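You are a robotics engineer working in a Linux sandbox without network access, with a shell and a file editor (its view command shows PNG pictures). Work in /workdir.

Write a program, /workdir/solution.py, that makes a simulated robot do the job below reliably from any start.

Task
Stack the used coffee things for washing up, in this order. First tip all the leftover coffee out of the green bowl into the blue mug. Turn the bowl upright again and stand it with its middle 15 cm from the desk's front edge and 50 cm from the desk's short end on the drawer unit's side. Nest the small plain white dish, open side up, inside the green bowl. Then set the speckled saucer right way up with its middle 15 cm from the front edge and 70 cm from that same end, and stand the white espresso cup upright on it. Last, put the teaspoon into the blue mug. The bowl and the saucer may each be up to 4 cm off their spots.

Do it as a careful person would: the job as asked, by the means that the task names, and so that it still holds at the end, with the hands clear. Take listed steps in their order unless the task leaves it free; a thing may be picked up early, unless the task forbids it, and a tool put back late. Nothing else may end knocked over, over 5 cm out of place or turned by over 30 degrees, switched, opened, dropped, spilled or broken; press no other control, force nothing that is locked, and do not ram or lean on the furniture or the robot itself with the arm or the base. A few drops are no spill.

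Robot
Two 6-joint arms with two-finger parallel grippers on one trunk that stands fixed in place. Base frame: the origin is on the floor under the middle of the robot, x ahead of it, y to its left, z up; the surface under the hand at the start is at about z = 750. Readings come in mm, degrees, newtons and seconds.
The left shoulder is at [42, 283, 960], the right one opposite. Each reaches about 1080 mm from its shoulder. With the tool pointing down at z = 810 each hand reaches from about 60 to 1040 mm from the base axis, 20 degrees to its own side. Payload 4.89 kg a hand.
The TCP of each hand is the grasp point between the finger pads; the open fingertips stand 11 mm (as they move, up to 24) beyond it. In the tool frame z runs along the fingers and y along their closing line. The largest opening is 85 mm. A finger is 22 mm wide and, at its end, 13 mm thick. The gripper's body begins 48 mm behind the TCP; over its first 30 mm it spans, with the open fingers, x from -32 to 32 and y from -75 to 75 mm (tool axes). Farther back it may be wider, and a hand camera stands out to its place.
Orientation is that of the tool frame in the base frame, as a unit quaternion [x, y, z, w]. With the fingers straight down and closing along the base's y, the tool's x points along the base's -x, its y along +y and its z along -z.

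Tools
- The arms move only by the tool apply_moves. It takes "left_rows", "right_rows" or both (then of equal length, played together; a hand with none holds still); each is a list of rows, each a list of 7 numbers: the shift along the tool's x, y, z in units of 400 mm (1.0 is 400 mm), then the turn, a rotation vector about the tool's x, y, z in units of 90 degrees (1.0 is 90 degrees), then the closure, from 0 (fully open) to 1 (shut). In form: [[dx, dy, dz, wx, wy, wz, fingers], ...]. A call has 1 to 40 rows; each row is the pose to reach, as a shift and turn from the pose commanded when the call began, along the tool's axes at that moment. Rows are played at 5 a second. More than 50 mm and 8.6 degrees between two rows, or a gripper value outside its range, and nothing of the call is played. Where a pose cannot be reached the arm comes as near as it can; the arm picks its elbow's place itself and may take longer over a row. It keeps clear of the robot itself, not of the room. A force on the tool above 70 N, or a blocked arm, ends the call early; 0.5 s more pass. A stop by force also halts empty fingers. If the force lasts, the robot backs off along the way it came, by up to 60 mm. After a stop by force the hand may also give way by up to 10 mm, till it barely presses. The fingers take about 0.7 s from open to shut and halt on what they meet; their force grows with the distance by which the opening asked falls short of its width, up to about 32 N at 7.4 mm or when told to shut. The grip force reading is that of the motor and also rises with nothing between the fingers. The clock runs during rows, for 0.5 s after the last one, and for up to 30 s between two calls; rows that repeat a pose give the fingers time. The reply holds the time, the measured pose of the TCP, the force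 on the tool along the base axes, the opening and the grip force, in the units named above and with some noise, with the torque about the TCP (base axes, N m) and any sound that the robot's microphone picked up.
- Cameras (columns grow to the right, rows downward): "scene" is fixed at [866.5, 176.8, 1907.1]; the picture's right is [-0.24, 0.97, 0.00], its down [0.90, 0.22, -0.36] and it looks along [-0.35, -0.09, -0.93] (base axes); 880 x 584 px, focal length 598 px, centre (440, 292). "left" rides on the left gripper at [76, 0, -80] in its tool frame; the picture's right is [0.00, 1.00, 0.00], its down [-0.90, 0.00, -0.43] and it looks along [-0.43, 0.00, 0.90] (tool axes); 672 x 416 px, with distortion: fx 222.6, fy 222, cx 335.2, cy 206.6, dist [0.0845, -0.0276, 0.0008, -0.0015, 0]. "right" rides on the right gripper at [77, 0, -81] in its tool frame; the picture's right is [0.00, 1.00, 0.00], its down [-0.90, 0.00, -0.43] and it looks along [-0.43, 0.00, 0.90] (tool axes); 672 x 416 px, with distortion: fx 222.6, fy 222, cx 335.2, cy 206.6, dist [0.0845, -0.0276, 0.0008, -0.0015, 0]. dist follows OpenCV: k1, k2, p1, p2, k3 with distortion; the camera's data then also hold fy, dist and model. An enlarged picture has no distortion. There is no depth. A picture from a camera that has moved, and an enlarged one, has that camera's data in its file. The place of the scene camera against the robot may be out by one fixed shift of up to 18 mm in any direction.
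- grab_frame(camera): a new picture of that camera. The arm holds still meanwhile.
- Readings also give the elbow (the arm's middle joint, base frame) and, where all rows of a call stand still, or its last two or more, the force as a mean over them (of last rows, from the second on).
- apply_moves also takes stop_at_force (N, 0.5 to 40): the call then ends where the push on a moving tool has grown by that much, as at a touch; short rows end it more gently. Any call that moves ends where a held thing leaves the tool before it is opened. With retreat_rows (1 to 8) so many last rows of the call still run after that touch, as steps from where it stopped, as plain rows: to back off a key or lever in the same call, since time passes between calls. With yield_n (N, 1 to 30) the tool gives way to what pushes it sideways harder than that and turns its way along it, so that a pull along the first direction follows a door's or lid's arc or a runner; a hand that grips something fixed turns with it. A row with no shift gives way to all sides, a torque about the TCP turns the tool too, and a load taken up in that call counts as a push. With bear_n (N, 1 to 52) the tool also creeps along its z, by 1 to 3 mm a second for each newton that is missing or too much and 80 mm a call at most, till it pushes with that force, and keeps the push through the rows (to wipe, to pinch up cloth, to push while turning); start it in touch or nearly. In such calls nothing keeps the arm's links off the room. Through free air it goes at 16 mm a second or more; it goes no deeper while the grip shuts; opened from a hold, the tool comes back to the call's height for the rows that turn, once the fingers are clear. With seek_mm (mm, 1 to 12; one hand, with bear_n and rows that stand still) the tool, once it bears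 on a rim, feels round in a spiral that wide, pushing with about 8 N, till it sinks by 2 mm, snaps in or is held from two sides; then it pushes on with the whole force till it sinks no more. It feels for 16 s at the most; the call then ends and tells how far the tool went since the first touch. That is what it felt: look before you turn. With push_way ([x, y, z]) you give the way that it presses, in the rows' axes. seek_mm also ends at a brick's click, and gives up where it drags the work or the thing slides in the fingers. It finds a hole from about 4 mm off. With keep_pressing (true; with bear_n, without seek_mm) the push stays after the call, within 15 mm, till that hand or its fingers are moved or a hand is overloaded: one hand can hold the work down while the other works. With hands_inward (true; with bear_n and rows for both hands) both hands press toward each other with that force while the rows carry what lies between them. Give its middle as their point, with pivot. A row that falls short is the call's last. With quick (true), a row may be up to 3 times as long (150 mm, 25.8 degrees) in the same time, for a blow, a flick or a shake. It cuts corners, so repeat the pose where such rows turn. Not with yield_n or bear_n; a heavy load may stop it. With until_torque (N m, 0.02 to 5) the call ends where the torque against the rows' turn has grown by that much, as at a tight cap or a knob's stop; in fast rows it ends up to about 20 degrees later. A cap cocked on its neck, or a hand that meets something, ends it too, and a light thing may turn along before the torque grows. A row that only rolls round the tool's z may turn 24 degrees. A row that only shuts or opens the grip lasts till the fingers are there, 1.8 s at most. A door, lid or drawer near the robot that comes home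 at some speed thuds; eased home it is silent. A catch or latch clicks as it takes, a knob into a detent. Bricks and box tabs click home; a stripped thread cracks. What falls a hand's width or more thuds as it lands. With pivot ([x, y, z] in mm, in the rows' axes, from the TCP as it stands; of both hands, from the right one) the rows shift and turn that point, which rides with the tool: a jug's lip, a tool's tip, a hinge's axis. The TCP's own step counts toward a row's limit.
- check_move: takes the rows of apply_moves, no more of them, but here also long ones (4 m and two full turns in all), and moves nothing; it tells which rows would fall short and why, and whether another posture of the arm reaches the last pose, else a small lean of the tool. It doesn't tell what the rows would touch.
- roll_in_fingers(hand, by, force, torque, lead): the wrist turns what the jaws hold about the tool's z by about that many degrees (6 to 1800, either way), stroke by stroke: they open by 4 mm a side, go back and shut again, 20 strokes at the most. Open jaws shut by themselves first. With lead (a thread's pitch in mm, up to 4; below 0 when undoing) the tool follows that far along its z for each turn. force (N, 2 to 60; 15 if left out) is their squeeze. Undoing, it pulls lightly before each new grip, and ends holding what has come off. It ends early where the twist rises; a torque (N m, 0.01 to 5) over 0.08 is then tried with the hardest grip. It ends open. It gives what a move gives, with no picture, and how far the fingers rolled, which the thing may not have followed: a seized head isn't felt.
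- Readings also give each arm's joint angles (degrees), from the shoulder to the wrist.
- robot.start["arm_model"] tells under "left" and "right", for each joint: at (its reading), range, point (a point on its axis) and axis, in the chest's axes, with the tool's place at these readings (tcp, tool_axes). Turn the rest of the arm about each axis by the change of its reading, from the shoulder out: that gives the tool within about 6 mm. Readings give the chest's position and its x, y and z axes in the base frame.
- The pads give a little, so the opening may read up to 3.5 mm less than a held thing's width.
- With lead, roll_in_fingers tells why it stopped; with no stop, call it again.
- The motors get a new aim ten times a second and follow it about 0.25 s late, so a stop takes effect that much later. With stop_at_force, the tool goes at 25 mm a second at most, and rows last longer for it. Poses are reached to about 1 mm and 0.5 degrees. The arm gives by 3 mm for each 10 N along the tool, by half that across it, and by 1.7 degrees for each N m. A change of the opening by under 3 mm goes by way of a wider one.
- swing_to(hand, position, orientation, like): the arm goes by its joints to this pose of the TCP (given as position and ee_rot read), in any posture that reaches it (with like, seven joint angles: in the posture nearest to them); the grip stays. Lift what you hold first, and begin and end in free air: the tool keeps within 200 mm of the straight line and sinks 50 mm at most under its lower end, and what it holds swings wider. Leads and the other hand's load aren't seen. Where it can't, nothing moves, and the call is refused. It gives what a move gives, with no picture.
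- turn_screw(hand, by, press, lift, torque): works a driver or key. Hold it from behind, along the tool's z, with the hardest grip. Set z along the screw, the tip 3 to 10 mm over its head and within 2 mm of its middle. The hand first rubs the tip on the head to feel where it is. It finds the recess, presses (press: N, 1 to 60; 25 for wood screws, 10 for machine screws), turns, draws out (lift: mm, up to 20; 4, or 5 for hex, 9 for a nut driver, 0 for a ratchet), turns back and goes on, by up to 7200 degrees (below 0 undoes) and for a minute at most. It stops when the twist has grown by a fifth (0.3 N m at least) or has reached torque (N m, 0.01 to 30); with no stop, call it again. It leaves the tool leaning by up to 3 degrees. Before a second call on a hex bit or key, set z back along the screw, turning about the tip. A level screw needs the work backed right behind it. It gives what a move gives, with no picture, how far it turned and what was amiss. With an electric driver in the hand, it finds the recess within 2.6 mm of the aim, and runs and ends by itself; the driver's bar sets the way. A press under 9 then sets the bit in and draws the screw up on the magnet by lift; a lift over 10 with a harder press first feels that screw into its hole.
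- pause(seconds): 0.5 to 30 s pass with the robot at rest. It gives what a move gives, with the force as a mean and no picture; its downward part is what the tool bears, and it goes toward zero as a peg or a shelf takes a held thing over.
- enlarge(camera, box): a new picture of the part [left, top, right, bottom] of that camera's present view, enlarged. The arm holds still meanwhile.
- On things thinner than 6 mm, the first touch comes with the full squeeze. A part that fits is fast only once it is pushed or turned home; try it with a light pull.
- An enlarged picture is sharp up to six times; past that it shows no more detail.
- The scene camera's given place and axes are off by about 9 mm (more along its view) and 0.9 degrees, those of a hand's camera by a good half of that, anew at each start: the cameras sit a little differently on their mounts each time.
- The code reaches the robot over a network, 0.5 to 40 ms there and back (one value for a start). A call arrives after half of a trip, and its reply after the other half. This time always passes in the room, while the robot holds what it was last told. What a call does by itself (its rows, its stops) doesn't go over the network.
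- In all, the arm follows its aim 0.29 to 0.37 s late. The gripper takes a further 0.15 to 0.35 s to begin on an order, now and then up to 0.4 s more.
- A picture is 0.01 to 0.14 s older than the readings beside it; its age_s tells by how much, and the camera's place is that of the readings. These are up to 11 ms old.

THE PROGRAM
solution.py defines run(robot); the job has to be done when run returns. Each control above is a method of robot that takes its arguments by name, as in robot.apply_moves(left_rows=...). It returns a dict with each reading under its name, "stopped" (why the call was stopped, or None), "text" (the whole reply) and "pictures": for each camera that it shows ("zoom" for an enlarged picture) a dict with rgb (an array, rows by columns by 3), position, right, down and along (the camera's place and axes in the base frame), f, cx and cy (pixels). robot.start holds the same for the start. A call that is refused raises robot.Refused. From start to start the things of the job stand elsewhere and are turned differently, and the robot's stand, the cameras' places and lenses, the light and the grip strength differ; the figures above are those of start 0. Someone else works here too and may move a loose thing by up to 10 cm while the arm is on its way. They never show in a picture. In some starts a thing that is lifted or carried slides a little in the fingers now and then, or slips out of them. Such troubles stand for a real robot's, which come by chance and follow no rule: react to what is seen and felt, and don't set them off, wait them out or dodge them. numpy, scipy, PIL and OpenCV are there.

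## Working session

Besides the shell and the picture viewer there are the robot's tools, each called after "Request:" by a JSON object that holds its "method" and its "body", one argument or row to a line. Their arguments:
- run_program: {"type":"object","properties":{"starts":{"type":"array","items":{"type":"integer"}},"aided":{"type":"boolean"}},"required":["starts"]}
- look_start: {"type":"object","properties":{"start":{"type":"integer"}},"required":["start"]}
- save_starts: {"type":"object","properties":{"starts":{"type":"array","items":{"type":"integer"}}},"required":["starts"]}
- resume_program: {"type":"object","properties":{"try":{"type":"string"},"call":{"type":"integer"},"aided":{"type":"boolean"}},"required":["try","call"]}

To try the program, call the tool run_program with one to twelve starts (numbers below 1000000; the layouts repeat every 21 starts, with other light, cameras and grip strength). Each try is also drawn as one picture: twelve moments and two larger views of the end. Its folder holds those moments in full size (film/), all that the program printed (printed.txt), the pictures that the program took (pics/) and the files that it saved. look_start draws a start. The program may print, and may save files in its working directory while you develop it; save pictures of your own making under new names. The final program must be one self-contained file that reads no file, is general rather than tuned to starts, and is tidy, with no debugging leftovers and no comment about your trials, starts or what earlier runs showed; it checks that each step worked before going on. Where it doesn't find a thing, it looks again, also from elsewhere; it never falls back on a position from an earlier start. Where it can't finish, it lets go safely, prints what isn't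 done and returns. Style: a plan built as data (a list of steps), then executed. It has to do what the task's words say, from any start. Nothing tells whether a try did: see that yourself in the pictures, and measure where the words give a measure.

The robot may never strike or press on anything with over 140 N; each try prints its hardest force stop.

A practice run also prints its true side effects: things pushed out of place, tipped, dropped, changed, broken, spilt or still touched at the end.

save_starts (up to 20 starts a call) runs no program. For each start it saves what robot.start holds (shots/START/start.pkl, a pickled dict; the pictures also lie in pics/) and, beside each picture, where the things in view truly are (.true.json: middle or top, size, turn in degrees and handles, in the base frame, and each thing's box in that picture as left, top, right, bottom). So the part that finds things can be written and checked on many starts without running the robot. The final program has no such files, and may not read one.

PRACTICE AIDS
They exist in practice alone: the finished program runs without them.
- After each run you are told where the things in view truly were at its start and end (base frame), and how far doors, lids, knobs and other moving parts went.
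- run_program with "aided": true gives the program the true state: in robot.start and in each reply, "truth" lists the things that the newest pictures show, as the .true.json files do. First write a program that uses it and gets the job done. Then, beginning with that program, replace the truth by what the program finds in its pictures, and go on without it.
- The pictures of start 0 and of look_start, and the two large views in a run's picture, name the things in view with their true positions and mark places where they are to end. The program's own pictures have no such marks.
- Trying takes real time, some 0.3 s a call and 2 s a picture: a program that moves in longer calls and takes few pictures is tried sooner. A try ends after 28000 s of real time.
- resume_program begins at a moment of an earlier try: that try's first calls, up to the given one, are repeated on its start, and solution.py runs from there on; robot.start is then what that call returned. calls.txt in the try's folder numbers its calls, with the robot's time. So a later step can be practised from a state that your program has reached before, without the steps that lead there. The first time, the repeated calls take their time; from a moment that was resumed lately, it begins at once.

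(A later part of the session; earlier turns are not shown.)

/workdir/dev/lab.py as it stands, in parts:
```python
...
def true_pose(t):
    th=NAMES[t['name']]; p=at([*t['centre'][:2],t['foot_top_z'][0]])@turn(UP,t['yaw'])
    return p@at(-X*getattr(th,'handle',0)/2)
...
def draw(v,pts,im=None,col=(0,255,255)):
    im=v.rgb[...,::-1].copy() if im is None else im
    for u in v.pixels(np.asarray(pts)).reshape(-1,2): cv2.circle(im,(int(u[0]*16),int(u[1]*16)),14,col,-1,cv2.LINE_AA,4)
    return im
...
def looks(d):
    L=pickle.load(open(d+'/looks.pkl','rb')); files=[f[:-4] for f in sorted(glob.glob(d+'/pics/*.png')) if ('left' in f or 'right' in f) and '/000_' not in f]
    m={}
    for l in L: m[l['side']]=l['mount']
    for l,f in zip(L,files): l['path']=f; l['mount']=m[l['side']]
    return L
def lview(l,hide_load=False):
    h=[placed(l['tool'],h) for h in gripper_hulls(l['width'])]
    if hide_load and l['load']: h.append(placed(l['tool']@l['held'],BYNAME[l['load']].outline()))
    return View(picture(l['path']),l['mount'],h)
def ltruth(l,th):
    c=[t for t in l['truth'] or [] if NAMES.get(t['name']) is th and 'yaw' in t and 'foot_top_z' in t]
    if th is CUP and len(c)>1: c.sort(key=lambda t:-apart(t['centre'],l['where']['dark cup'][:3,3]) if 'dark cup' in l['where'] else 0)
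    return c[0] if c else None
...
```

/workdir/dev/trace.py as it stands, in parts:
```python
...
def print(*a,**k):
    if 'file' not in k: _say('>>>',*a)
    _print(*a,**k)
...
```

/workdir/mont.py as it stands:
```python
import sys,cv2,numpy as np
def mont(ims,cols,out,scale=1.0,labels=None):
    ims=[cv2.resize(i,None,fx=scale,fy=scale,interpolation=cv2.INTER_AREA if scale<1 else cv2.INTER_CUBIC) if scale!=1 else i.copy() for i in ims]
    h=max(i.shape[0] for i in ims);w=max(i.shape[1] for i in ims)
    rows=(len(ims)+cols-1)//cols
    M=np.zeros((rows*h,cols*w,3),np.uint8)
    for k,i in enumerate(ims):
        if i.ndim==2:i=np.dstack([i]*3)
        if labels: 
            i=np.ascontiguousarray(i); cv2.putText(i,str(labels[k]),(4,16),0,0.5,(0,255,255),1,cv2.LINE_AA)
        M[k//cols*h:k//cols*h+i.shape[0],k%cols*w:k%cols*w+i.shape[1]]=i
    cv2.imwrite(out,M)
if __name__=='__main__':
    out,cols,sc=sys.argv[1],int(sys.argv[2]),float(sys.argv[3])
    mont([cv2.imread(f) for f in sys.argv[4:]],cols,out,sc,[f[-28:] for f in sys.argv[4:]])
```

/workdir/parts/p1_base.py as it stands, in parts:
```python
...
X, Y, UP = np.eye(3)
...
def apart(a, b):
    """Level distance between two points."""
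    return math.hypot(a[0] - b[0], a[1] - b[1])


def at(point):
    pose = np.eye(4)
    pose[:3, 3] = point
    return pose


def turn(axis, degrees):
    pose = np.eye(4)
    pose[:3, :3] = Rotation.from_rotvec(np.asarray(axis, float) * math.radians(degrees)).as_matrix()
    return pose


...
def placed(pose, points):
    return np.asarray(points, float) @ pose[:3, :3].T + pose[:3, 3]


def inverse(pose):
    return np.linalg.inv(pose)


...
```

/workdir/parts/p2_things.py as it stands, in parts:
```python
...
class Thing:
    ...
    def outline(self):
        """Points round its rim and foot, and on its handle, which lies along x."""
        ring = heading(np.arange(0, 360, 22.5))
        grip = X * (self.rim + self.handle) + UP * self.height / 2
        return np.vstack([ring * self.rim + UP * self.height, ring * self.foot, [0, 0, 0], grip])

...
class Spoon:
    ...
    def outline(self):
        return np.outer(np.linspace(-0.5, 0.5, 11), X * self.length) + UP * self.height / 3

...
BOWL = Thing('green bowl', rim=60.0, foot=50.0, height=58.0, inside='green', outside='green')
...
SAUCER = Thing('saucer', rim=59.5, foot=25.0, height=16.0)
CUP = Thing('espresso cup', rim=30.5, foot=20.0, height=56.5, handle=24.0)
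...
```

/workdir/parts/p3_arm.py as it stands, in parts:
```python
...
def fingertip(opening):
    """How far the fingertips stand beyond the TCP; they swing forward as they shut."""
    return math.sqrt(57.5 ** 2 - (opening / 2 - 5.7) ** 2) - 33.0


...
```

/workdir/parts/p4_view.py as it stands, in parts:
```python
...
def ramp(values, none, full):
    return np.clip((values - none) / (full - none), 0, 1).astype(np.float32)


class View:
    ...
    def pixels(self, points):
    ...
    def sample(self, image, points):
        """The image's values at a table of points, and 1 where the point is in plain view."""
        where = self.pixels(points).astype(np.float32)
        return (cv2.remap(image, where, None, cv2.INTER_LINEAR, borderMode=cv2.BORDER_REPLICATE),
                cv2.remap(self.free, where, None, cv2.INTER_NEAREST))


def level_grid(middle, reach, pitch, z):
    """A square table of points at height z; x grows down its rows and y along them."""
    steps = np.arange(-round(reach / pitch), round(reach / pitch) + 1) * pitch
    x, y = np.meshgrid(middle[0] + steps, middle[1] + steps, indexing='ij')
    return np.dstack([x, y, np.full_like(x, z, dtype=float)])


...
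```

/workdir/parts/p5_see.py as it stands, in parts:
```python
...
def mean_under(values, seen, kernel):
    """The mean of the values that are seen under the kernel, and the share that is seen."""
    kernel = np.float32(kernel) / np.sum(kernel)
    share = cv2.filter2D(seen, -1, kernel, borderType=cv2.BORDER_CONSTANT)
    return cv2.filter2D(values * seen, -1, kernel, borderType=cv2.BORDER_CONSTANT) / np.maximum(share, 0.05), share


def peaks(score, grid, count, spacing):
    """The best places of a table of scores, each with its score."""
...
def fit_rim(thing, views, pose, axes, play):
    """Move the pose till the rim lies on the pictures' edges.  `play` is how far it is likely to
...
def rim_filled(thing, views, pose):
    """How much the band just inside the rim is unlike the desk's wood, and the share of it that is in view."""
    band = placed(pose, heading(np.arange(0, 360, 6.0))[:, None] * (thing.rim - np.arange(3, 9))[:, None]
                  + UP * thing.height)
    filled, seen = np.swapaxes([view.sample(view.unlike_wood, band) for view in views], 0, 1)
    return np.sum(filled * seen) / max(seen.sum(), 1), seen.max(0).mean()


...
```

```bash
cd /workdir; cat parts/p9*; cat dev/trace.py; cat dev/t14.py; cat dev/all14.sh; cat dev/lab.py
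```

```text
# ---------------------------------------------------------------- the steps

@dataclass(eq=False)
class Step:
    """do() acts, and holds() tells from all that has been seen whether the step is done."""
    thing: Thing
    into: Thing = None

    def advance(self, cell):
        """Look for a thing that has not been seen since it was touched; with all in sight, act."""
        for thing in filter(None, (self.into, self.thing)):
            if thing not in cell.seen and not cell.holder(thing):
                return self.look_for(cell, thing)
        return self.do(cell)

    def look_for(self, cell, thing):
        cell.verify(thing)


@dataclass(eq=False)
class Pour(Step):
    """Tip all that is in the bowl into the mug; the bowl stays in the hand, upright again."""
    emptied: bool = False

    # The bowl's tilt, and how far its lip is then past the mug's middle.  Coffee that runs
    # slowly creeps back along the outside, so the lip begins well over the middle.
    READY = [(0, -45), (20, -35), (40, -20)]
    FLOW = [(50, 14), (60, 15), (72, 10), (85, 5), (108, 0)]

    def __str__(self):
        return f'tip the coffee out of the {self.thing.name} into the {self.into.name}'

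    def tilted(self, stages, gap):
        """Poses of the bowl, lip toward -x, in the mug's frame; its lowest point clears the rim by the gap."""
        tilts, reaches = np.transpose(stages)
        poses = []
        for tilt in np.linspace(tilts[0], tilts[-1], int(np.ptp(tilts) / 5) + 1):
            pose = (at(-X * np.interp(tilt, tilts, reaches)) @ turn(Y, -tilt)
                    @ at(X * self.thing.rim - UP * self.thing.height))
            poses.append(raised(pose, self.into.height + gap - placed(pose, self.thing.outline())[:, 2].min()))
        return np.array(poses)

    def do(self, cell):
        ready, flow = self.tilted(self.READY, 18), self.tilted(self.FLOW, 5)
        ways = spun(at(cell.place_of(self.into)), ALL_ROUND, [*ready[::4], *flow[::3], flow[-1]])
        hand = cell.fetch(self.thing, ways, [self.into])
        aimed = cell.place_of(self.into)
        spin = turn(UP, ALL_ROUND[cell.bring(hand, ways, [self.into])])
        hand.follow(at(aimed) @ spin @ ready @ inverse(hand.held), STEADY)
        cell.check_hold(hand, hand.look())
        seen = cell.glance(hand, self.into)
        if not seen or apart(aimed, cell.place_of(self.into)) > 25:
            hand.follow(at(aimed) @ spin @ ready[::-1] @ inverse(hand.held), STEADY)
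            if not seen:
                cell.watch(hand, self.into)
            raise Trouble(f'the {self.into.name} is not where it was')
        base, to_tool = at(cell.place_of(self.into)) @ spin, inverse(hand.held)
        hand.follow(base @ flow[0] @ to_tool, GENTLE)
        hand.follow(base @ flow @ to_tool, (9, 1.7))
        cell.call('pause', seconds=2.5)
        hand.follow(base @ flow[::-1] @ to_tool, STEADY)
        hand.follow(base @ ready[::-1] @ to_tool, STEADY)
        view = hand.look()
        cell.check_hold(hand, view)
        self.emptied = is_empty(self.thing, view, hand.pose @ hand.held)

    def holds(self, cell):
        return self.emptied


@dataclass(eq=False)
class Stand(Step):
    """Stand a thing upright on a spot of the desk, or just beside it if something is in the way."""
    depth: float = 0.0
    along: float = 0.0

    def __str__(self):
        return (f'stand the {self.thing.name} {self.depth / 10:g} cm from the front edge '
                f'and {self.along / 10:g} cm from the end')

    def ways(self, cell):
        places = cell.spot(self.depth, self.along) + np.vstack([[0, 0, 0], 24 * heading(ALL_ROUND)])
        x, y, tube, wall, _ = cell.posts([self.thing]).T
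        gaps = (np.hypot(places[:, :1] - x, places[:, 1:2] - y) - tube - wall).min(1) - self.thing.rim
        return ways_down(self.thing, places[np.minimum(gaps, 12).argmax()])

    def do(self, cell):
        hand = cell.fetch(self.thing, self.ways(cell))
        ways = self.ways(cell)
        target = ways[cell.bring(hand, ways), -1]
        cell.check_hold(hand, hand.look())
        cell.set_down(hand, target)

    def holds(self, cell):
        return cell.stands_near(self.thing, cell.spot(self.depth, self.along), 32)


@dataclass(eq=False)
class Stack(Step):
    """Stand a thing upright on the middle of another one's bottom."""

    def __str__(self):
        return f'stand the {self.thing.name} in the {self.into.name}'

    def ways(self, cell):
        seat = at(cell.place_of(self.into) + UP * FLOOR)
        return spun(seat, ALL_ROUND, [at(UP * (self.into.height + 16)), np.eye(4)])

    def do(self, cell):
        aimed = cell.place_of(self.into)
        hand = cell.fetch(self.thing, self.ways(cell), [self.into])
        cell.watch(hand, self.into)
        if apart(aimed, cell.place_of(self.into)) > 15:
            raise Trouble(f'the {self.into.name} is not where it was')
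        ways = self.ways(cell)
        target = ways[cell.bring(hand, ways, [self.into]), -1]
        view = hand.look()
        cell.check_hold(hand, view)
        cell.check_place(self.into, view)
        cell.set_down(hand, target)

    def holds(self, cell):
        return self.into in cell.seen and cell.stands_near(self.thing, cell.place_of(self.into), 12)


@dataclass(eq=False)
class Insert(Step):
    """Put the spoon into the mug, bowl first."""
    inside: bool = False

    def __str__(self):
        return f'put the {self.thing.name} into the {self.into.name}'

    def ways(self, cell):
        slant = turn(Y, 68) @ at(-X * self.thing.length / 2)
        over, inside = at([10, 0, self.into.height + 20]) @ slant, at([15, 0, 38]) @ slant
        return spun(at(cell.place_of(self.into)), ALL_ROUND, [over, inside])

    def do(self, cell):
        hand = cell.fetch(self.thing, self.ways(cell))
        cell.watch(hand, self.into)
        ways = self.ways(cell)
        target = ways[cell.bring(hand, ways), -1]
        cell.check_place(self.into, hand.look())
        cell.lower(hand, target @ inverse(hand.held), 24)
        cell.note(self.thing, at(cell.place_of(self.into)))
        hand.load = None
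        hand.set_fingers(hand.grip.opening)
        hand.follow([hand.pose @ at(-25 * UP), raised(hand.pose @ at(-50 * UP), 50)], GENTLE)

    def look_for(self, cell, thing):
        mug = cell.place_of(self.into) if thing is self.thing else None
        if mug is not None and (thing not in cell.where or apart(cell.place_of(thing), mug) < 120):
            self.inside = any(cell.notice(self.into, [view], mug, SEARCH_REACH)
                              and shows_spoon(self.into, view, cell.where[self.into])
                              for view in cell.views_of(mug + UP * 60))
        if not self.inside:
            cell.verify(thing)

    def holds(self, cell):
        return self.inside


@dataclass(eq=False)
class Review:
    """Look once more at what was stacked, so that a step that has come undone is taken up again."""
    things: list
    looked: bool = False

    def __str__(self):
        return 'look over the stacks once more'

    def advance(self, cell):
        for thing in self.things:
            cell.verify(thing)
        self.looked = True

    def holds(self, cell):
        return self.looked


PLAN = [
    Pour(BOWL, into=MUG),
    Stand(BOWL, depth=150, along=500),
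    Stack(DISH, into=BOWL),
    Stand(SAUCER, depth=150, along=700),
    Stack(CUP, into=SAUCER),
    Insert(SPOON, into=MUG),
    Review([SAUCER, CUP, BOWL, DISH]),
]
PASSES = 14     # looks and tries that one step may take


def attempt(cell, what, action, *arguments):
    """Run the action; after a trouble, get the hands into free air.  True if there was none."""
    try:
        action(*arguments)
        return True
    except Trouble as trouble:
        print(f'{what}: {trouble}')
        with contextlib.suppress(Trouble):
            cell.recover()
        if isinstance(trouble, AwkwardGrip) and action != cell.free_hands:
            attempt(cell, 'put the load aside', cell.free_hands)
        return False


def execute(cell, plan):
    """Always take up the first step that does not hold.  Gives the steps that are left undone."""
    passes = Counter()
    while True:
        undone = [step for step in plan if not step.holds(cell)]
        if not undone or passes[undone[0]] == PASSES:
            return undone
        step = undone[0]
        passes[step] += 1
        attempt(cell, step, step.advance, cell)
        if step.holds(cell):
            print(f'done: {step}')


def run(robot):
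    cell, undone = Cell(robot), [copy.copy(step) for step in PLAN]
    if any(attempt(cell, 'look over the desk', cell.survey, failures) for failures in range(3)):
        undone = execute(cell, undone)
    if not any(attempt(cell, 'let go', cell.let_go) for _ in range(3)):
        print('the hands could not be brought to rest')
    for step in undone:
        print(f'NOT DONE: {step}')


# ================================================================ development trace
import pickle as _pickle, time as _time
_LOG=open('trace.txt','w'); _CELL=[None]; _TRUE={}; _LOOKS=[]
_NAMES={'slop bowl':BOWL,'mug':MUG,'sugar dish':DISH,'saucer':SAUCER,'espresso cup':CUP,'teaspoon':SPOON}
def _say(*a):
    print('%6.1f'%_CELL[0].readings['t'],*a,file=_LOG,flush=True)
_print=print
def print(*a,**k):
    if 'file' not in k: _say('>>>',*a)
    _print(*a,**k)
def _r(v,n=1): return np.round(np.asarray(v,float),n).tolist()
def _note_truth(reply):
    for t in reply.get('truth') or []:
        th=_NAMES.get(t['name'])
        if th and 'centre' in t and 'yaw' in t:
            if th is CUP and _CELL[0].corner is not None and apart(t['centre'],_CELL[0].spot(568,700))<20: continue
            _TRUE[th]=t
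def _true(th):
    t=_TRUE.get(th)
    if not t: return None
    return np.array(t['centre'])-heading(t['yaw'])*getattr(th,'handle',0)/2
_call=Cell.call
def _traced_call(self,control,**kw):
    _CELL[0]=self
    r=_call(self,control,**kw); _note_truth(r)
    if control=='grab_frame' and kw['camera']!='scene':
        h=self.left if kw['camera']=='left' else self.right
        _LOOKS.append(dict(side=h.side,t=self.readings['t'],tool=h.pose,width=h.reading('width'),mount=h.mount,load=h.load and h.load.name,held=h.held,eye=r['pictures'][h.side]['position'],where={k.name:v for k,v in self.where.items()},truth=r.get('truth'),corner=self.corner))
        _pickle.dump(_LOOKS,open('looks.pkl','wb'))
    elif control!='grab_frame':
        for h in self.hands:
            if h.side+'_rows' in kw or (control=='pause' and h.load):
                _say('   ',h.side[0],control[:5],len(kw.get(h.side+'_rows',[])),_r(h.reading('position'),0),'w',h.reading('width'),'ff',h.reading('finger_force'),'F',h.reading('wrist_force'),(r['stopped'] or '')[:110], *[l for l in r['text'].split('\n') if 'sound' in l.lower() or 'heard' in l.lower()])
    return r
Cell.call=_traced_call
def _wrap(owner,name,after):
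    get=(lambda:globals()[name]) if owner is None else (lambda:getattr(owner,name)); f=get()
    def g(*a,**k):
        t=_time.process_time(); r=f(*a,**k); after(r,_time.process_time()-t,*a,**k); return r
    globals().__setitem__(name,g) if owner is None else setattr(owner,name,g)
def _after_find(r,dt,th,*a):
    tr=_true(th)
    _say('find',th.name,'look',len(_LOOKS)-1,'%.1fs'%dt,None if r is None else (_r(r[:3,3]),round(bearing(r[:3,0]))),'' if tr is None or r is None else 'err %s yaw %d tilt %s'%(_r(r[:2,3]-tr[:2]),wrapped(bearing(r[:3,0])-_TRUE[th]['yaw']),_TRUE[th].get('tilt')))
_wrap(None,'find',_after_find)
_wrap(None,'shows_spoon',lambda r,dt,*a:_say('spoon_in',r,'look',len(_LOOKS)-1))
def tilt_of(pose): return math.degrees(math.acos(np.clip(pose[2, 2], -1, 1)))
_wrap(Cell,'lower',lambda r,dt,c,h,p,d:_say('lowered',h.load.name,round(h.pose[2,3]-p[2,3],1)))
_cp=Cell.check_place
def _check_place(c,th,view):
    a=c.where[th]; _say('place',th.name,'look',len(_LOOKS)-1,'filled/seen',_r(rim_filled(th,c.masked([view],th,a[:3,3]),a),2)); _cp(c,th,view)
Cell.check_place=_check_place
_wrap(None,'is_empty',lambda r,dt,*a:_say('is_empty',r))
_wrap(None,'find_corner',lambda r,dt,*a:_say('corner',_r(r)))
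_wrap(None,'calibrate',lambda r,dt,*a:_say('mount',_r(r,2)))
_wrap(Cell,'choose_grip',lambda r,dt,c,th,*a:_say('grip',th.name,r[0].side,'#',[g is r[1] for g in GRIPS[th]].index(True),'spin',r[2],'%.1fs'%dt))
def _after_hold(r,dt,c,h,view=None):
    if view and h.load and not h.grip.on_desk:
        p=h.pose@h.held; nom=h.grip.pose@h.held; tr=_true(h.load); mid=placed(p,UP*h.load.height/2)
        _say('hold',h.load.name,'look',len(_LOOKS)-1,'off',_r(nom[:3,3]),'tilt',round(tilt_of(nom),1),'' if tr is None else 'err %s tilt %.1f true %s'%(_r(mid-tr),tilt_of(p),_TRUE[h.load].get('tilt')))
_wrap(Cell,'check_hold',_after_hold)
# plans the whole job on a kinematic stand-in, with true places instead of pictures
exec(open('/workdir/dev/lab.py').read()); sys.path.insert(0,'/workdir/dev'); import fake
exec(compile(''.join(open(f).read() for f in sorted(glob.glob('/workdir/parts/p[7-9]*.py'))),'job','exec'))
vs=survey('runs/011_start4'); T4,c4=truth(4); mid=np.array([c4[0]+380,c4[1]-720,DESK_Z]); T4[DARK_CUP]=find(DARK_CUP,vs,at(mid),430); CL=find_clutter(vs,c4,T4)
def go(n,change=None):
    f=fake.Fake(n); T,c=truth(n); d=np.r_[c-c4,0]; T[DARK_CUP]=at(d)@T4[DARK_CUP]; out=[]
    if change: change(T)
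    class C(Cell):
        def survey(s,a):
            s.call('pause',seconds=0); s.left.travel(raised(s.rest(s.left),30*a)); s.corner=c
            for h in (s.right,s.left): s.tour(h,35*a)
            s.where=dict(T); s.seen=set(T); s.clutter=CL+[*d,0,0]
        def notice(s,th,*a): s.seen.add(th); return True
        def glance(s,h,th): s.seen.add(th); return True
        def check_hold(s,*a): pass
        def check_place(s,*a): pass
        def choose_grip(s,th,*a):
            r=Cell0.choose_grip(s,th,*a); out.append('%s:%s%d/%d'%(th.name.split()[-1],r[0].side[0],[g is r[1] for g in GRIPS[th]].index(True),r[2])); return r
    Hand.look=Hand.snap=lambda *a:None
    def follow(s,path,pace,touch=None):
        if touch and pace is CREEP and not s.load and s.opening>20: F0(s,raised(path,6.5),pace); return True
        if touch and s.load and s.load is not SPOON: path=raised(path,8)
        r=F0(s,path,pace); f.st[s.side+'_width']=s.cell.readings[s.side+'_width']=np.mean(s.grip.widths) if s.load else s.opening; return r
    Hand.follow=follow; globals()['Cell']=C; globals()['print']=lambda *a:out.append(str(a[0])) if not str(a[0]).startswith('done') else 0
    globals()['is_empty']=globals()['shows_spoon']=lambda *a:True
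    t=time.time(); run(f); P0(n,'%ds %dcalls cpu %d'%(f.st['t'],f.calls,time.time()-t),*out,flush=True)
Cell0,F0,P0=Cell,Hand.follow,print
if __name__=='__main__':
    for n in map(int,sys.argv[1:]): go(n)
cd /workdir; (python dev/t14.py 0 1 2 3 4 5 6 7 8 9 10 > v/1.txt & python dev/t14.py 11 12 13 14 15 16 17 18 19 20 > v/2.txt; wait); cat v/1.txt v/2.txt | cut -c1-200
import sys,json,glob,os,re,time,pickle
sys.path[:0]=['/workdir']
import numpy as np,cv2
from mont import mont
src=''.join(open(f).read() for f in sorted(glob.glob('/workdir/parts/p[1-6]*.py')))
exec(compile(src,'parts','exec'))
def tilt_of(pose): return math.degrees(math.acos(np.clip(pose[2, 2], -1, 1)))
def picture(path):
    pic=json.load(open(path+'.json')); pic['rgb']=cv2.imread(path+'.png')[...,::-1].copy(); return pic
CAM=frame([76.5,0,-80.5],unit([-.9027,0,-.4303]),unit([-.4303,0,.9027]))
def view(path,mount=np.zeros(6),opening=85):
    p=picture(path)
    if 'scene' in path: return View(p)
    a=unit(p['along']); tool=frame(p['position'],unit(np.cross(a,p['right'])),a)@inverse(CAM)
    v=View(p,mount,[placed(tool,h) for h in gripper_hulls(opening)]); v.tool=tool; v.path=path
    return v
def mounts(d):
    f=d+'/mounts.pkl'
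    if not os.path.exists(f):
        pickle.dump({s:calibrate([view(f[:-4]) for f in sorted(glob.glob(f'{d}/pics/*_{s}.png'))[:4]]) for s in('left','right')},open(f,'wb'))
    return pickle.load(open(f,'rb'))
def survey(d):
    m=mounts(d); return [view(f[:-4],m[s]) for s in('left','right') for f in sorted(glob.glob(f'{d}/pics/*_{s}.png'))[:4]]
def grey(a,lo=0,hi=1): return np.dstack([np.uint8(np.clip((a-lo)/(hi-lo),0,1)*255)]*3)
NAMES={'slop bowl':BOWL,'mug':MUG,'sugar dish':DISH,'saucer':SAUCER,'espresso cup':CUP,'teaspoon':SPOON}
def true_pose(t):
    th=NAMES[t['name']]; p=at([*t['centre'][:2],t['foot_top_z'][0]])@turn(UP,t['yaw'])
    return p@at(-X*getattr(th,'handle',0)/2)
def truth(n):
    d={}
    for c in ['scene','left','right']:
        for t in json.load(open(f'/workdir/shots/{n%21}/pics/000_{c}.true.json'))['things']: d.setdefault(t['name'],t)
    x,y,_=d['side desk top']['top']
    return {NAMES[k]:true_pose(t) for k,t in d.items() if k in NAMES},np.array([x-200,y+550])
def draw(v,pts,im=None,col=(0,255,255)):
    im=v.rgb[...,::-1].copy() if im is None else im
    for u in v.pixels(np.asarray(pts)).reshape(-1,2): cv2.circle(im,(int(u[0]*16),int(u[1]*16)),14,col,-1,cv2.LINE_AA,4)
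    return im
BYNAME={t.name:t for t in (BOWL,MUG,DISH,SAUCER,CUP,DARK_CUP,SPOON)}
def looks(d):
    L=pickle.load(open(d+'/looks.pkl','rb')); files=[f[:-4] for f in sorted(glob.glob(d+'/pics/*.png')) if ('left' in f or 'right' in f) and '/000_' not in f]
    m={}
    for l in L: m[l['side']]=l['mount']
    for l,f in zip(L,files): l['path']=f; l['mount']=m[l['side']]
    return L
def lview(l,hide_load=False):
    h=[placed(l['tool'],h) for h in gripper_hulls(l['width'])]
    if hide_load and l['load']: h.append(placed(l['tool']@l['held'],BYNAME[l['load']].outline()))
    return View(picture(l['path']),l['mount'],h)
def ltruth(l,th):
    c=[t for t in l['truth'] or [] if NAMES.get(t['name']) is th and 'yaw' in t and 'foot_top_z' in t]
    if th is CUP and len(c)>1: c.sort(key=lambda t:-apart(t['centre'],l['where']['dark cup'][:3,3]) if 'dark cup' in l['where'] else 0)
    return c[0] if c else None
def shown(l,things=()):
    v=lview(l); im=v.rgb[...,::-1].copy(); im[v.free==0,0]=np.minimum(im[v.free==0,0],200)+40
    if l['load']: draw(v,placed(l['tool']@l['held'],BYNAME[l['load']].outline()[:16]),im,(255,255,0))
    for th in things:
        if th.name in l['where']: draw(v,placed(l['where'][th.name],th.outline()[:16]),im)
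    return im
def sheet(d,idx,things=(),cols=3,scale=0.75,out='v/a.png'):
    L=looks(d); mont([shown(L[i],things) for i in idx],cols,out,scale,[str(i) for i in idx])
```

```bash
cd /workdir; cp -r parts /tmp/parts_038; cat dev/ed.py; cat dev/t37.py; ls runs/038_start223 runs/038_start223/pics | head -80; grep -n "espresso\|lowered" runs/038_start223/trace.txt | cut -c1-170 | tail -60
```

```text
def sub(p,old,new):
    p='/workdir/'+p; s=open(p).read(); assert s.count(old)>=1,(p,old); open(p,'w').write(s.replace(old,new))
def between(p,a,b,new):
    p='/workdir/'+p; s=open(p).read(); i=s.index(a); j=s.index(b,i) if b else len(s); open(p,'w').write(s[:i]+new+s[j:])
P1,P2,P3,P4,P5,P6,P7,P8,P9=['parts/'+n for n in ('p1_base.py','p2_things.py','p3_arm.py','p4_view.py','p5_see.py','p6_hand.py','p7_grips.py','p8_cell.py','p9_plan.py')]
# the bowl's in-hand fit from a wrong belief
exec(open('/workdir/dev/lab.py').read())
rng=np.random.default_rng(1); R={}
for d in sys.argv[1:]:
    L=looks(d)
    for i,l in enumerate(L):
        if l['load']!='green bowl' or l['width']<.5 or i>12: continue
        v=lview(l); pinch=l['tool']@at(UP*(fingertip(l['width'])-10)); p=l['tool']@l['held']
        true,_=fit_rim(BOWL,[v],p,pinch,np.array([2,0.8,3,1.2,4,0.3]))
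        for z,r in ((0,0),(8,5),(15,-10),(22,15),(10,-20),(25,0)):
            s=pinch@at(-z*UP)@turn(Y,r)@inverse(pinch)@true
            for name,play,n in (('now',[2,.8,3,1.2,4,.3],1),('wide',[2,.8,8,1.2,8,.3],1),('wide2',[2,.8,8,1.2,8,.3],2)):
                q=s
                for _ in range(n): q,share=fit_rim(BOWL,[v],q,pinch,np.array(play))
                e=np.linalg.norm((placed(q,BOWL.outline()[:16]).mean(0)-placed(true,BOWL.outline()[:16]).mean(0))); a=np.degrees(np.arccos(min(1,q[:3,2]@true[:3,2])))
                R.setdefault((z,r,name),[]).append((share,e,a))
for k,v in R.items():
    v=np.array(v); ok=(v[:,1]<4)&(v[:,2]<4)
    print(k,'right %d/%d'%(ok.sum(),len(v)),'min share right %.2f'%v[ok,0].min(initial=1),'wrong: shares',np.sort(v[~ok,0])[::-1][:5].round(2),'worst passing(.85) %s'%v[(v[:,0]>.85)][:,1:].max(0,initial=0).round())
runs/038_start223:
calls.txt
film
film.png
looks.pkl
pics
printed.txt
solution.py
trace.txt

runs/038_start223/pics:
000_left.json
000_left.png
000_right.json
000_right.png
000_scene.json
000_scene.png
002_left.json
002_left.png
006_right.json
006_right.png
008_right.json
008_right.png
011_right.json
011_right.png
016_left.json
016_left.png
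019_left.json
019_left.png
021_left.json
021_left.png
025_right.json
025_right.png
028_right.json
028_right.png
033_right.json
033_right.png
037_right.json
037_right.png
038_right.json
038_right.png
047_right.json
047_right.png
050_right.json
050_right.png
058_right.json
058_right.png
061_right.json
061_right.png
063_right.json
063_right.png
068_right.json
068_right.png
071_right.json
071_right.png
073_right.json
073_right.png
081_right.json
081_right.png
084_right.json
084_right.png
086_right.json
086_right.png
092_right.json
092_right.png
095_right.json
095_right.png
100_right.json
100_right.png
102_right.json
102_right.png
105_right.json
105_right.png
110_right.json
110_right.png
113_right.json
113_right.png
123_right.json
123_right.png
125_right.json
243: 339.8 find espresso cup look 66 0.2s None 
245: 341.2 find espresso cup look 67 0.1s ([433.9, -102.6, 750.0], -40) err [1.9, -1.6] yaw -40 tilt 0
246: 341.2 >>> stand the espresso cup in the saucer: the espresso cup does not stay in one place
247: 342.9 grip espresso cup right # 0 spin 45 0.5s
249: 345.4 find espresso cup look 68 0.2s None 
251: 346.7 find espresso cup look 69 0.0s ([434.9, -103.4, 750.0], 90) err [2.9, -2.4] yaw 90 tilt 0
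252: 346.7 grip espresso cup right # 0 spin -45 0.6s
254: 350.1 find espresso cup look 70 0.2s None 
256: 351.4 find espresso cup look 71 0.1s ([432.4, -102.7, 750.0], -40) err [0.4, -1.7] yaw -40 tilt 0
257: 351.4 grip espresso cup right # 0 spin 45 0.5s
259: 354.5 find espresso cup look 72 0.2s None 
261: 355.9 find espresso cup look 73 0.1s ([434.3, -103.2, 750.0], 90) err [2.3, -2.2] yaw 90 tilt 0
262: 355.9 grip espresso cup right # 0 spin -45 0.5s
264: 358.9 find espresso cup look 74 0.2s None 
266: 360.3 find espresso cup look 75 0.0s ([432.4, -102.6, 750.0], -40) err [0.4, -1.6] yaw -40 tilt 0
267: 360.3 >>> stand the espresso cup in the saucer: the espresso cup does not stay in one place
268: 361.9 grip espresso cup right # 0 spin 45 0.5s
270: 364.8 find espresso cup look 76 0.2s None 
272: 366.2 find espresso cup look 77 0.1s ([434.6, -103.1, 750.0], 85) err [2.6, -2.1] yaw 85 tilt 0
273: 366.2 grip espresso cup right # 0 spin -45 0.5s
275: 369.3 find espresso cup look 78 0.2s None 
277: 370.8 find espresso cup look 79 0.0s ([432.1, -102.2, 750.0], -30) err [0.1, -1.2] yaw -30 tilt 0
278: 370.8 grip espresso cup right # 0 spin 45 0.5s
280: 373.7 find espresso cup look 80 0.3s None 
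282: 375.3 find espresso cup look 81 0.1s ([434.2, -102.9, 750.0], 95) err [2.2, -1.9] yaw 95 tilt 0
283: 375.3 grip espresso cup right # 0 spin -45 0.5s
285: 378.1 find espresso cup look 82 0.2s None 
287: 379.6 find espresso cup look 83 0.1s ([433.4, -102.8, 750.0], -35) err [1.4, -1.8] yaw -35 tilt 0
288: 379.6 >>> stand the espresso cup in the saucer: the espresso cup does not stay in one place
289: 381.3 grip espresso cup right # 0 spin 45 0.6s
291: 384.1 find espresso cup look 84 0.2s None 
293: 385.4 find espresso cup look 85 0.1s ([434.2, -102.7, 750.0], -60) err [2.2, -1.7] yaw -59 tilt 0
294: 385.4 grip espresso cup right # 0 spin 45 0.6s
296: 388.1 find espresso cup look 86 0.0s ([435.4, -103.8, 750.0], 85) err [3.4, -2.8] yaw 85 tilt 0
297: 388.1 grip espresso cup right # 0 spin 225 0.6s
299: 391.2 find espresso cup look 87 0.2s None 
301: 392.6 find espresso cup look 88 0.2s None 
302: 392.6 find espresso cup look 88 0.3s None 
304: 395.0 find espresso cup look 89 0.1s ([435.0, -103.0, 750.0], 20) err [3.0, -2.0] yaw 20 tilt 0
305: 395.0 grip espresso cup right # 0 spin -45 0.5s
307: 397.6 find espresso cup look 90 0.1s ([435.6, -104.4, 750.0], 65) err [3.6, -3.4] yaw 65 tilt 0
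308: 397.6 >>> stand the espresso cup in the saucer: the espresso cup does not stay in one place
309: 399.3 grip espresso cup right # 0 spin 225 0.5s
311: 402.4 find espresso cup look 91 0.1s ([432.1, -107.4, 750.0], 20) err [0.1, -6.4] yaw 20 tilt 0
312: 402.4 grip espresso cup right # 0 spin -45 0.6s
314: 405.6 find espresso cup look 92 0.2s None 
316: 407.0 find espresso cup look 93 0.2s None 
317: 407.0 find espresso cup look 93 0.3s None 
319: 409.7 find espresso cup look 94 0.1s ([430.5, -103.8, 750.0], 20) err [-1.5, -2.8] yaw 20 tilt 0
320: 409.7 grip espresso cup right # 0 spin -45 0.5s
322: 412.3 find espresso cup look 95 0.0s ([435.7, -104.3, 750.0], 70) err [3.7, -3.3] yaw 70 tilt 0
323: 412.3 grip espresso cup right # 0 spin 225 0.5s
325: 415.4 find espresso cup look 96 0.0s ([432.4, -107.6, 750.0], 30) err [0.4, -6.6] yaw 30 tilt 0
326: 415.4 >>> stand the espresso cup in the saucer: the espresso cup does not stay in one place
327: 417.0 grip espresso cup right # 0 spin 225 0.6s
329: 420.1 find espresso cup look 97 0.0s ([432.9, -106.8, 750.0], 35) err [0.9, -5.8] yaw 35 tilt 0
331: 424.3 place espresso cup look 98 filled/seen [1.0, 1.0]
332: 424.3 find espresso cup look 98 0.0s ([433.6, -108.8, 750.0], 105) err [1.6, -7.8] yaw 105 tilt 0
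334: 426.3 >>> stand the espresso cup in the saucer: the fingers met something on their way to the espresso cup
337: 434.4 >>> NOT DONE: stand the espresso cup in the saucer
```

```bash
cd /workdir; cat > dev/t40.py <<'E'
exec(open('/workdir/dev/lab.py').read())
L=looks('runs/038_start223'); ims=[]
for i in (66,67,68,69,85,86,91,96,98):
    l=L[i]; v=lview(l); t=ltruth(l,CUP); p=true_pose(t); im=draw(v,placed(p,CUP.outline()[:16])); c=v.pixels(p[:3,3]+UP*30).astype(int)
    im=cv2.copyMakeBorder(im,100,100,100,100,0); ims.append(cv2.resize(im[c[1]:c[1]+200,c[0]:c[0]+200],None,fx=2,fy=2)); print(i,p[:3,3].round(1),t['yaw'],t.get('tilt'),ltruth(l,SAUCER)['centre'])
mont(ims,3,'v/a.png',1,[str(i) for i in range(9)])
E
python dev/t40.py
```

```text
66 [ 432. -101.  755.] 0.0 0 [448.0, -101.0, 758.0]
67 [ 432. -101.  755.] 0.0 0 [448.0, -101.0, 758.0]
68 [ 432. -101.  755.] 0.0 0 [448.0, -101.0, 758.0]
69 [ 432. -101.  755.] 0.0 0 [448.0, -101.0, 758.0]
85 [ 432. -101.  755.] 0.0 0 [448.0, -101.0, 758.0]
86 [ 432. -101.  755.] 0.0 0 [448.0, -101.0, 758.0]
91 [ 432. -101.  755.] 0.0 0 [448.0, -101.0, 758.0]
96 [ 432. -101.  755.] 0.0 0 [448.0, -101.0, 758.0]
98 [ 432. -101.  755.] 0.0 0 [448.0, -101.0, 758.0]
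```

View /workdir/v/a.png

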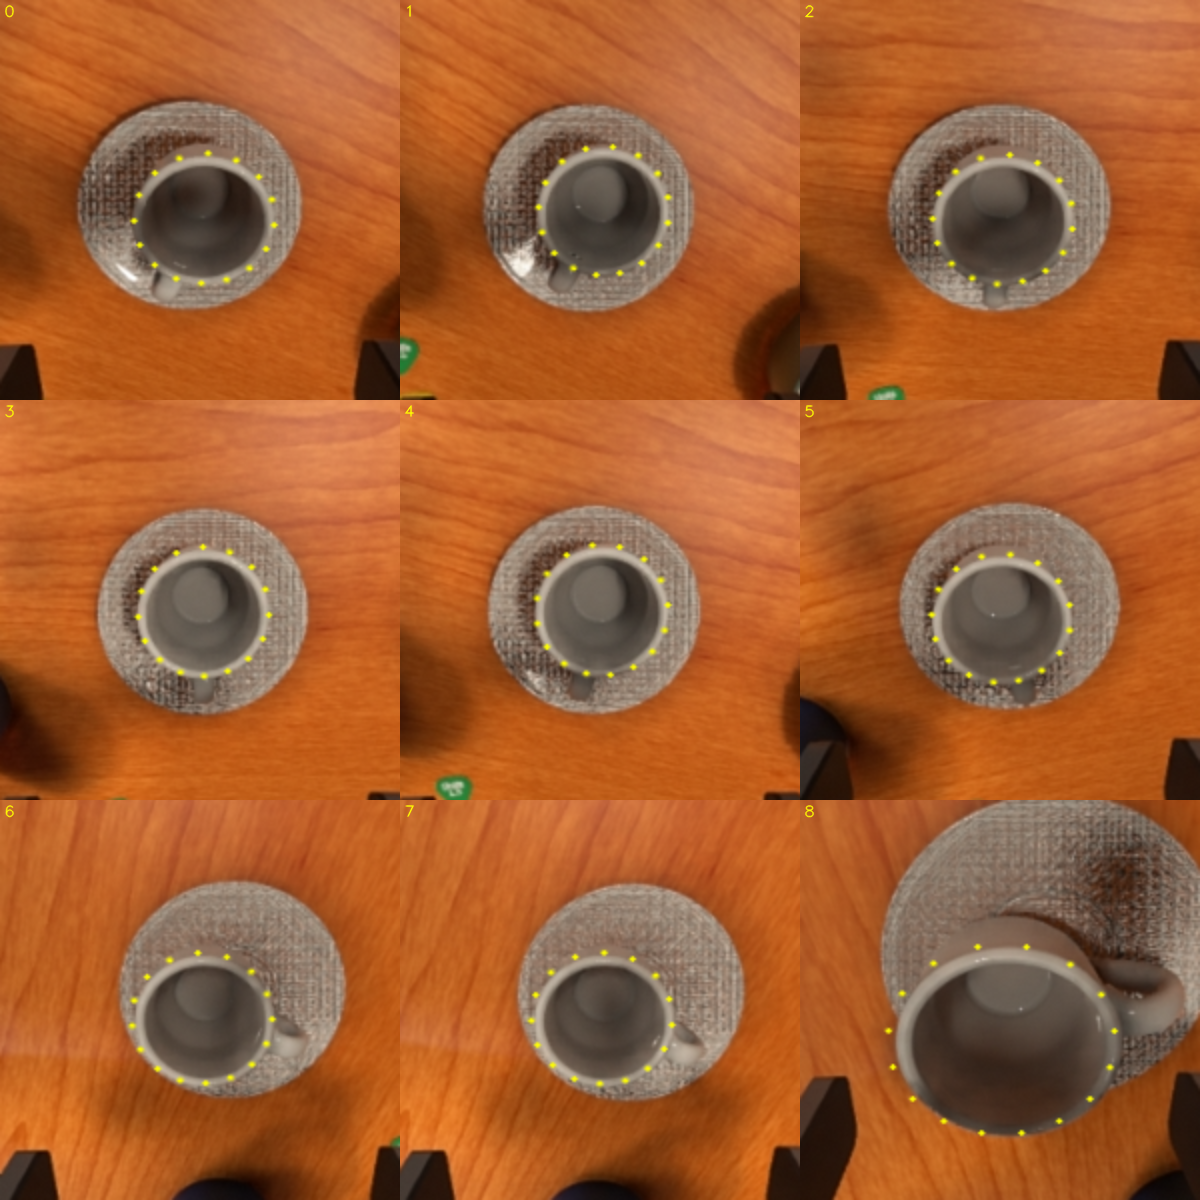

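```bash
cd /workdir; cat > dev/t41.py <<'E'
exec(open('/workdir/dev/lab.py').read())
import dataclasses
rng=np.random.default_rng(0); R={}
def ridge(views,near,reach):
    pitch=1.0; thing=CUP
    grid=level_grid(near,reach+thing.rim+8,pitch,near[2]+thing.height)
    radius=np.linalg.norm(level_grid([0,0],thing.rim+4,pitch,0),axis=-1)
    v=views[0]; light,seen=v.sample(v.light,grid); light=np.where(v.sample(v.plain,grid)[0]>.3,light,np.median(light)).astype(np.float32)
    bright=ramp(cv2.GaussianBlur(light,(0,0),1)-cv2.GaussianBlur(light,(0,0),3),0,0.12)
    a,sh=mean_under(bright,seen,np.abs(radius-thing.rim+1.5)<1.2); b,_=mean_under(bright,seen,np.abs(radius-thing.rim+6)<1.5)
    within=np.linalg.norm(grid[...,:2]-near[:2],axis=-1)<=reach
    (p,s),=peaks((a-b)*within*(sh>.5),grid,1,10); return p-UP*thing.height,s
for d in sorted(glob.glob('runs/038_*')):
    L=looks(d)
    for i,l in enumerate(L):
        t,s=ltruth(l,CUP),ltruth(l,SAUCER)
        if not s or l['load']: continue
        v=lview(l); sp=np.r_[s['centre'][:2],755.]
        if np.linalg.norm(v.eye-sp)>380 or rim_filled(SAUCER,[v],at(sp-5*UP))[1]<.8: continue
        on=t is not None and apart(true_pose(t)[:3,3],sp)<35
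        p,sc=ridge([v],sp,35)
        if on:
            tp=true_pose(t)[:3,3]; q,share=fit_rim(CUP,[v],at(tp),at(tp),np.array([3.5,3.5,0,0,0,0]))
            print(d[-3:],i,'on  ridge %.2f err %.1f | fit share %.2f err %.1f'%(sc,apart(p,tp),share,apart(q[:3,3],tp)),'off %.0f'%apart(tp,sp))
        else: R.setdefault('none',[]).append(sc)
print(np.sort(R['none'])[::-1][:12].round(2),len(R['none']))
E
python dev/t41.py
```

```text
210 32 on  ridge 0.78 err 1.6 | fit share 0.58 err 1.5 off 1
210 38 on  ridge 0.79 err 0.7 | fit share 0.54 err 0.9 off 1
210 39 on  ridge 0.75 err 0.7 | fit share 0.59 err 0.8 off 1
210 40 on  ridge 0.96 err 0.7 | fit share 0.97 err 1.0 off 1
210 41 on  ridge 0.95 err 1.6 | fit share 0.97 err 1.0 off 1
211 31 on  ridge 0.97 err 1.2 | fit share 0.93 err 1.4 off 3
211 37 on  ridge 0.89 err 1.2 | fit share 0.73 err 1.0 off 3
211 38 on  ridge 0.89 err 1.4 | fit share 0.68 err 1.2 off 3
213 34 on  ridge 0.96 err 2.5 | fit share 0.81 err 2.2 off 2
213 40 on  ridge 0.76 err 2.6 | fit share 0.98 err 2.0 off 2
213 41 on  ridge 0.75 err 2.6 | fit share 0.97 err 2.0 off 2
214 31 on  ridge 0.94 err 1.1 | fit share 0.73 err 4.5 off 3
214 37 on  ridge 0.81 err 0.6 | fit share 0.53 err 6.7 off 3
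214 38 on  ridge 0.80 err 1.3 | fit share 0.58 err 6.9 off 3
220 31 on  ridge 0.97 err 1.2 | fit share 0.78 err 1.0 off 1
220 37 on  ridge 0.94 err 1.2 | fit share 0.82 err 0.9 off 1
220 38 on  ridge 0.95 err 1.2 | fit share 0.86 err 0.9 off 1
220 39 on  ridge 0.97 err 2.6 | fit share 0.98 err 2.9 off 1
220 40 on  ridge 0.95 err 2.6 | fit share 0.98 err 2.4 off 1
221 31 on  ridge 0.97 err 1.8 | fit share 0.92 err 1.5 off 1
221 37 on  ridge 0.92 err 1.6 | fit share 0.74 err 1.3 off 1
221 38 on  ridge 0.87 err 1.6 | fit share 0.78 err 1.2 off 1
223 51 on  ridge 0.90 err 1.0 | fit share 0.78 err 0.6 off 16
223 52 on  ridge 0.69 err 1.0 | fit share 0.71 err 1.2 off 16
223 53 on  ridge 0.97 err 1.0 | fit share 0.96 err 0.8 off 16
223 54 on  ridge 0.83 err 1.0 | fit share 0.49 err 0.9 off 16
223 55 on  ridge 0.82 err 1.0 | fit share 0.66 err 0.6 off 16
223 56 on  ridge 0.63 err 1.0 | fit share 0.57 err 1.0 off 16
223 57 on  ridge 0.87 err 1.0 | fit share 0.72 err 0.9 off 16
223 58 on  ridge 0.78 err 0.0 | fit share 0.66 err 4.5 off 16
223 59 on  ridge 0.93 err 0.0 | fit share 0.69 err 0.3 off 16
223 60 on  ridge 0.64 err 1.0 | fit share 0.66 err 1.2 off 16
223 61 on  ridge 0.96 err 1.0 | fit share 0.94 err 0.8 off 16
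223 62 on  ridge 0.84 err 0.0 | fit share 0.66 err 4.8 off 16
223 63 on  ridge 0.90 err 0.0 | fit share 0.68 err 0.3 off 16
223 64 on  ridge 0.69 err 1.0 | fit share 0.73 err 1.6 off 16
223 65 on  ridge 0.97 err 1.0 | fit share 0.97 err 0.9 off 16
223 66 on  ridge 0.85 err 1.0 | fit share 0.53 err 0.9 off 16
223 67 on  ridge 0.79 err 1.0 | fit share 0.62 err 0.6 off 16
223 68 on  ridge 0.67 err 1.0 | fit share 0.68 err 1.0 off 16
223 69 on  ridge 0.97 err 1.0 | fit share 0.92 err 1.1 off 16
223 70 on  ridge 0.84 err 0.0 | fit share 0.61 err 4.2 off 16
223 71 on  ridge 0.90 err 0.0 | fit share 0.69 err 0.3 off 16
223 72 on  ridge 0.65 err 1.0 | fit share 0.69 err 1.4 off 16
223 73 on  ridge 0.98 err 1.0 | fit share 0.94 err 1.1 off 16
223 74 on  ridge 0.86 err 0.0 | fit share 0.58 err 0.7 off 16
223 75 on  ridge 0.89 err 0.0 | fit share 0.66 err 0.3 off 16
223 76 on  ridge 0.67 err 1.0 | fit share 0.73 err 1.4 off 16
223 77 on  ridge 0.97 err 1.0 | fit share 1.00 err 1.1 off 16
223 78 on  ridge 0.88 err 0.0 | fit share 0.64 err 0.9 off 16
223 79 on  ridge 0.93 err 0.0 | fit share 0.70 err 0.0 off 16
223 80 on  ridge 0.70 err 1.0 | fit share 0.50 err 1.1 off 16
223 81 on  ridge 0.84 err 1.0 | fit share 0.68 err 0.9 off 16
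223 82 on  ridge 0.86 err 0.0 | fit share 0.63 err 5.0 off 16
223 83 on  ridge 0.89 err 0.0 | fit share 0.66 err 0.5 off 16
223 84 on  ridge 0.67 err 1.0 | fit share 0.52 err 1.5 off 16
223 85 on  ridge 0.88 err 1.0 | fit share 0.72 err 0.6 off 16
223 86 on  ridge 0.85 err 1.0 | fit share 0.84 err 0.9 off 16
223 87 on  ridge 0.91 err 2.0 | fit share 0.61 err 6.0 off 16
223 88 on  ridge 0.85 err 2.0 | fit share 0.78 err 1.5 off 16
223 89 on  ridge 0.97 err 1.0 | fit share 0.91 err 1.5 off 16
223 90 on  ridge 0.96 err 1.0 | fit share 1.00 err 1.4 off 16
223 91 on  ridge 0.91 err 1.4 | fit share 0.67 err 6.2 off 16
223 92 on  ridge 0.95 err 1.0 | fit share 0.97 err 1.1 off 16
223 93 on  ridge 0.91 err 1.0 | fit share 0.82 err 1.2 off 16
223 94 on  ridge 0.97 err 1.0 | fit share 0.84 err 1.5 off 16
223 95 on  ridge 0.91 err 1.0 | fit share 0.99 err 1.1 off 16
223 96 on  ridge 0.93 err 1.4 | fit share 0.70 err 5.1 off 16
223 97 on  ridge 0.95 err 1.4 | fit share 1.00 err 1.5 off 16
223 98 on  ridge 0.75 err 2.2 | fit share 1.00 err 2.0 off 16
225 31 on  ridge 0.97 err 1.1 | fit share 0.88 err 1.6 off 6
225 37 on  ridge 0.57 err 1.7 | fit share 0.97 err 1.6 off 6
225 38 on  ridge 0.60 err 1.7 | fit share 1.00 err 1.7 off 6
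225 39 on  ridge 0.97 err 1.7 | fit share 0.96 err 1.9 off 6
225 40 on  ridge 0.97 err 1.7 | fit share 0.92 err 1.7 off 6
229 46 on  ridge 0.96 err 1.7 | fit share 0.89 err 1.2 off 5
229 52 on  ridge 0.89 err 1.1 | fit share 0.70 err 0.6 off 5
229 53 on  ridge 0.90 err 0.4 | fit share 0.69 err 0.3 off 5
[0.32 0.31 0.28 0.28 0.28 0.27 0.27 0.26 0.25 0.25 0.25 0.23] 36
```

```bash
cd /workdir; cat > dev/t37.py <<'E'
# the bowl's in-hand fit from a wrong belief
exec(open('/workdir/dev/lab.py').read())
rng=np.random.default_rng(1); R={}
for d in sys.argv[1:]:
    L=looks(d)
    for i,l in enumerate(L):
        if l['load']!='green bowl' or l['width']<.5 or i>12: continue
        v=lview(l); pinch=l['tool']@at(UP*(fingertip(l['width'])-10)); p=l['tool']@l['held']
        true,_=fit_rim(BOWL,[v],p,pinch,np.array([2,0.8,3,1.2,4,0.3]))
        for z,r in ((0,0),(8,5),(15,-10),(22,15),(10,-20),(25,0),(20,-20),(5,20)):
            s=pinch@at(-z*UP)@turn(Y,r)@inverse(pinch)@true
            for name,play,starts in (('wide',[2,.8,8,1.2,8,.3],[(0,0)]),('two',[2,.8,6,1.2,8,.3],[(0,0),(16,0)]),('four',[2,.8,5,1.2,6,.3],[(0,0),(16,0),(14,15),(14,-15)])):
                res=[fit_rim(BOWL,[v],pinch@at(a*UP)@turn(Y,b)@inverse(pinch)@s,pinch,np.array(play)) for a,b in starts]
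                q,share=res[0] if res[0][1]>.93 else max(res,key=lambda x:x[1])
                e=np.linalg.norm((placed(q,BOWL.outline()[:16]).mean(0)-placed(true,BOWL.outline()[:16]).mean(0))); a=np.degrees(np.arccos(min(1,q[:3,2]@true[:3,2])))
                R.setdefault((z,r,name),[]).append((share,e,a))
for k,v in R.items():
    v=np.array(v); ok=(v[:,1]<4)&(v[:,2]<4)
    print(k,'right %d/%d'%(ok.sum(),len(v)),'min share right %.2f'%v[ok,0].min(initial=1),'wrong: shares',np.sort(v[~ok,0])[::-1][:5].round(2),'worst passing(.8) %s'%v[(v[:,0]>.8)][:,1:].max(0,initial=0).round())
E
time python dev/t37.py runs/038_*
```

```text
(0, 0, 'wide') right 40/40 min share right 0.86 wrong: shares [] worst passing(.8) [1. 1.]
(0, 0, 'two') right 40/40 min share right 0.86 wrong: shares [] worst passing(.8) [1. 1.]
(0, 0, 'four') right 40/40 min share right 0.86 wrong: shares [] worst passing(.8) [1. 1.]
(8, 5, 'wide') right 40/40 min share right 0.95 wrong: shares [] worst passing(.8) [2. 2.]
(8, 5, 'two') right 40/40 min share right 0.95 wrong: shares [] worst passing(.8) [2. 2.]
(8, 5, 'four') right 40/40 min share right 0.98 wrong: shares [] worst passing(.8) [2. 2.]
(15, -10, 'wide') right 37/40 min share right 0.90 wrong: shares [0.89 0.74 0.72] worst passing(.8) [5. 8.]
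(15, -10, 'two') right 40/40 min share right 0.95 wrong: shares [] worst passing(.8) [3. 3.]
(15, -10, 'four') right 40/40 min share right 0.95 wrong: shares [] worst passing(.8) [3. 4.]
(22, 15, 'wide') right 0/40 min share right 1.00 wrong: shares [1.   1.   1.   0.85 0.84] worst passing(.8) [20. 13.]
(22, 15, 'two') right 39/40 min share right 0.80 wrong: shares [0.95] worst passing(.8) [16.  4.]
(22, 15, 'four') right 38/40 min share right 0.98 wrong: shares [1.   0.95] worst passing(.8) [19.  9.]
(10, -20, 'wide') right 34/40 min share right 0.82 wrong: shares [0.97 0.9  0.85 0.82 0.77] worst passing(.8) [15. 15.]
(10, -20, 'two') right 35/40 min share right 0.85 wrong: shares [0.97 0.88 0.88 0.78 0.77] worst passing(.8) [13. 12.]
(10, -20, 'four') right 38/40 min share right 0.97 wrong: shares [1.   0.97] worst passing(.8) [12. 13.]
(25, 0, 'wide') right 10/40 min share right 0.65 wrong: shares [0.96 0.96 0.92 0.88 0.85] worst passing(.8) [23.  7.]
(25, 0, 'two') right 39/40 min share right 0.98 wrong: shares [0.96] worst passing(.8) [23.  7.]
(25, 0, 'four') right 34/40 min share right 0.98 wrong: shares [0.94 0.94 0.94 0.94 0.93] worst passing(.8) [30. 12.]
(20, -20, 'wide') right 5/40 min share right 0.88 wrong: shares [0.95 0.88 0.88 0.87 0.85] worst passing(.8) [30. 24.]
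(20, -20, 'two') right 33/40 min share right 0.87 wrong: shares [0.93 0.92 0.88 0.87 0.79] worst passing(.8) [18. 17.]
(20, -20, 'four') right 39/40 min share right 0.95 wrong: shares [0.95] worst passing(.8) [11. 11.]
(5, 20, 'wide') right 36/40 min share right 0.98 wrong: shares [1.   0.74 0.67 0.57] worst passing(.8) [4. 4.]
(5, 20, 'two') right 37/40 min share right 1.00 wrong: shares [1.   0.98 0.98] worst passing(.8) [5. 4.]
(5, 20, 'four') right 35/40 min share right 1.00 wrong: shares [1.   1.   1.   0.93 0.93] worst passing(.8) [5. 5.]
real	1m30.952s
user	1m28.704s
sys	0m0.228s
```

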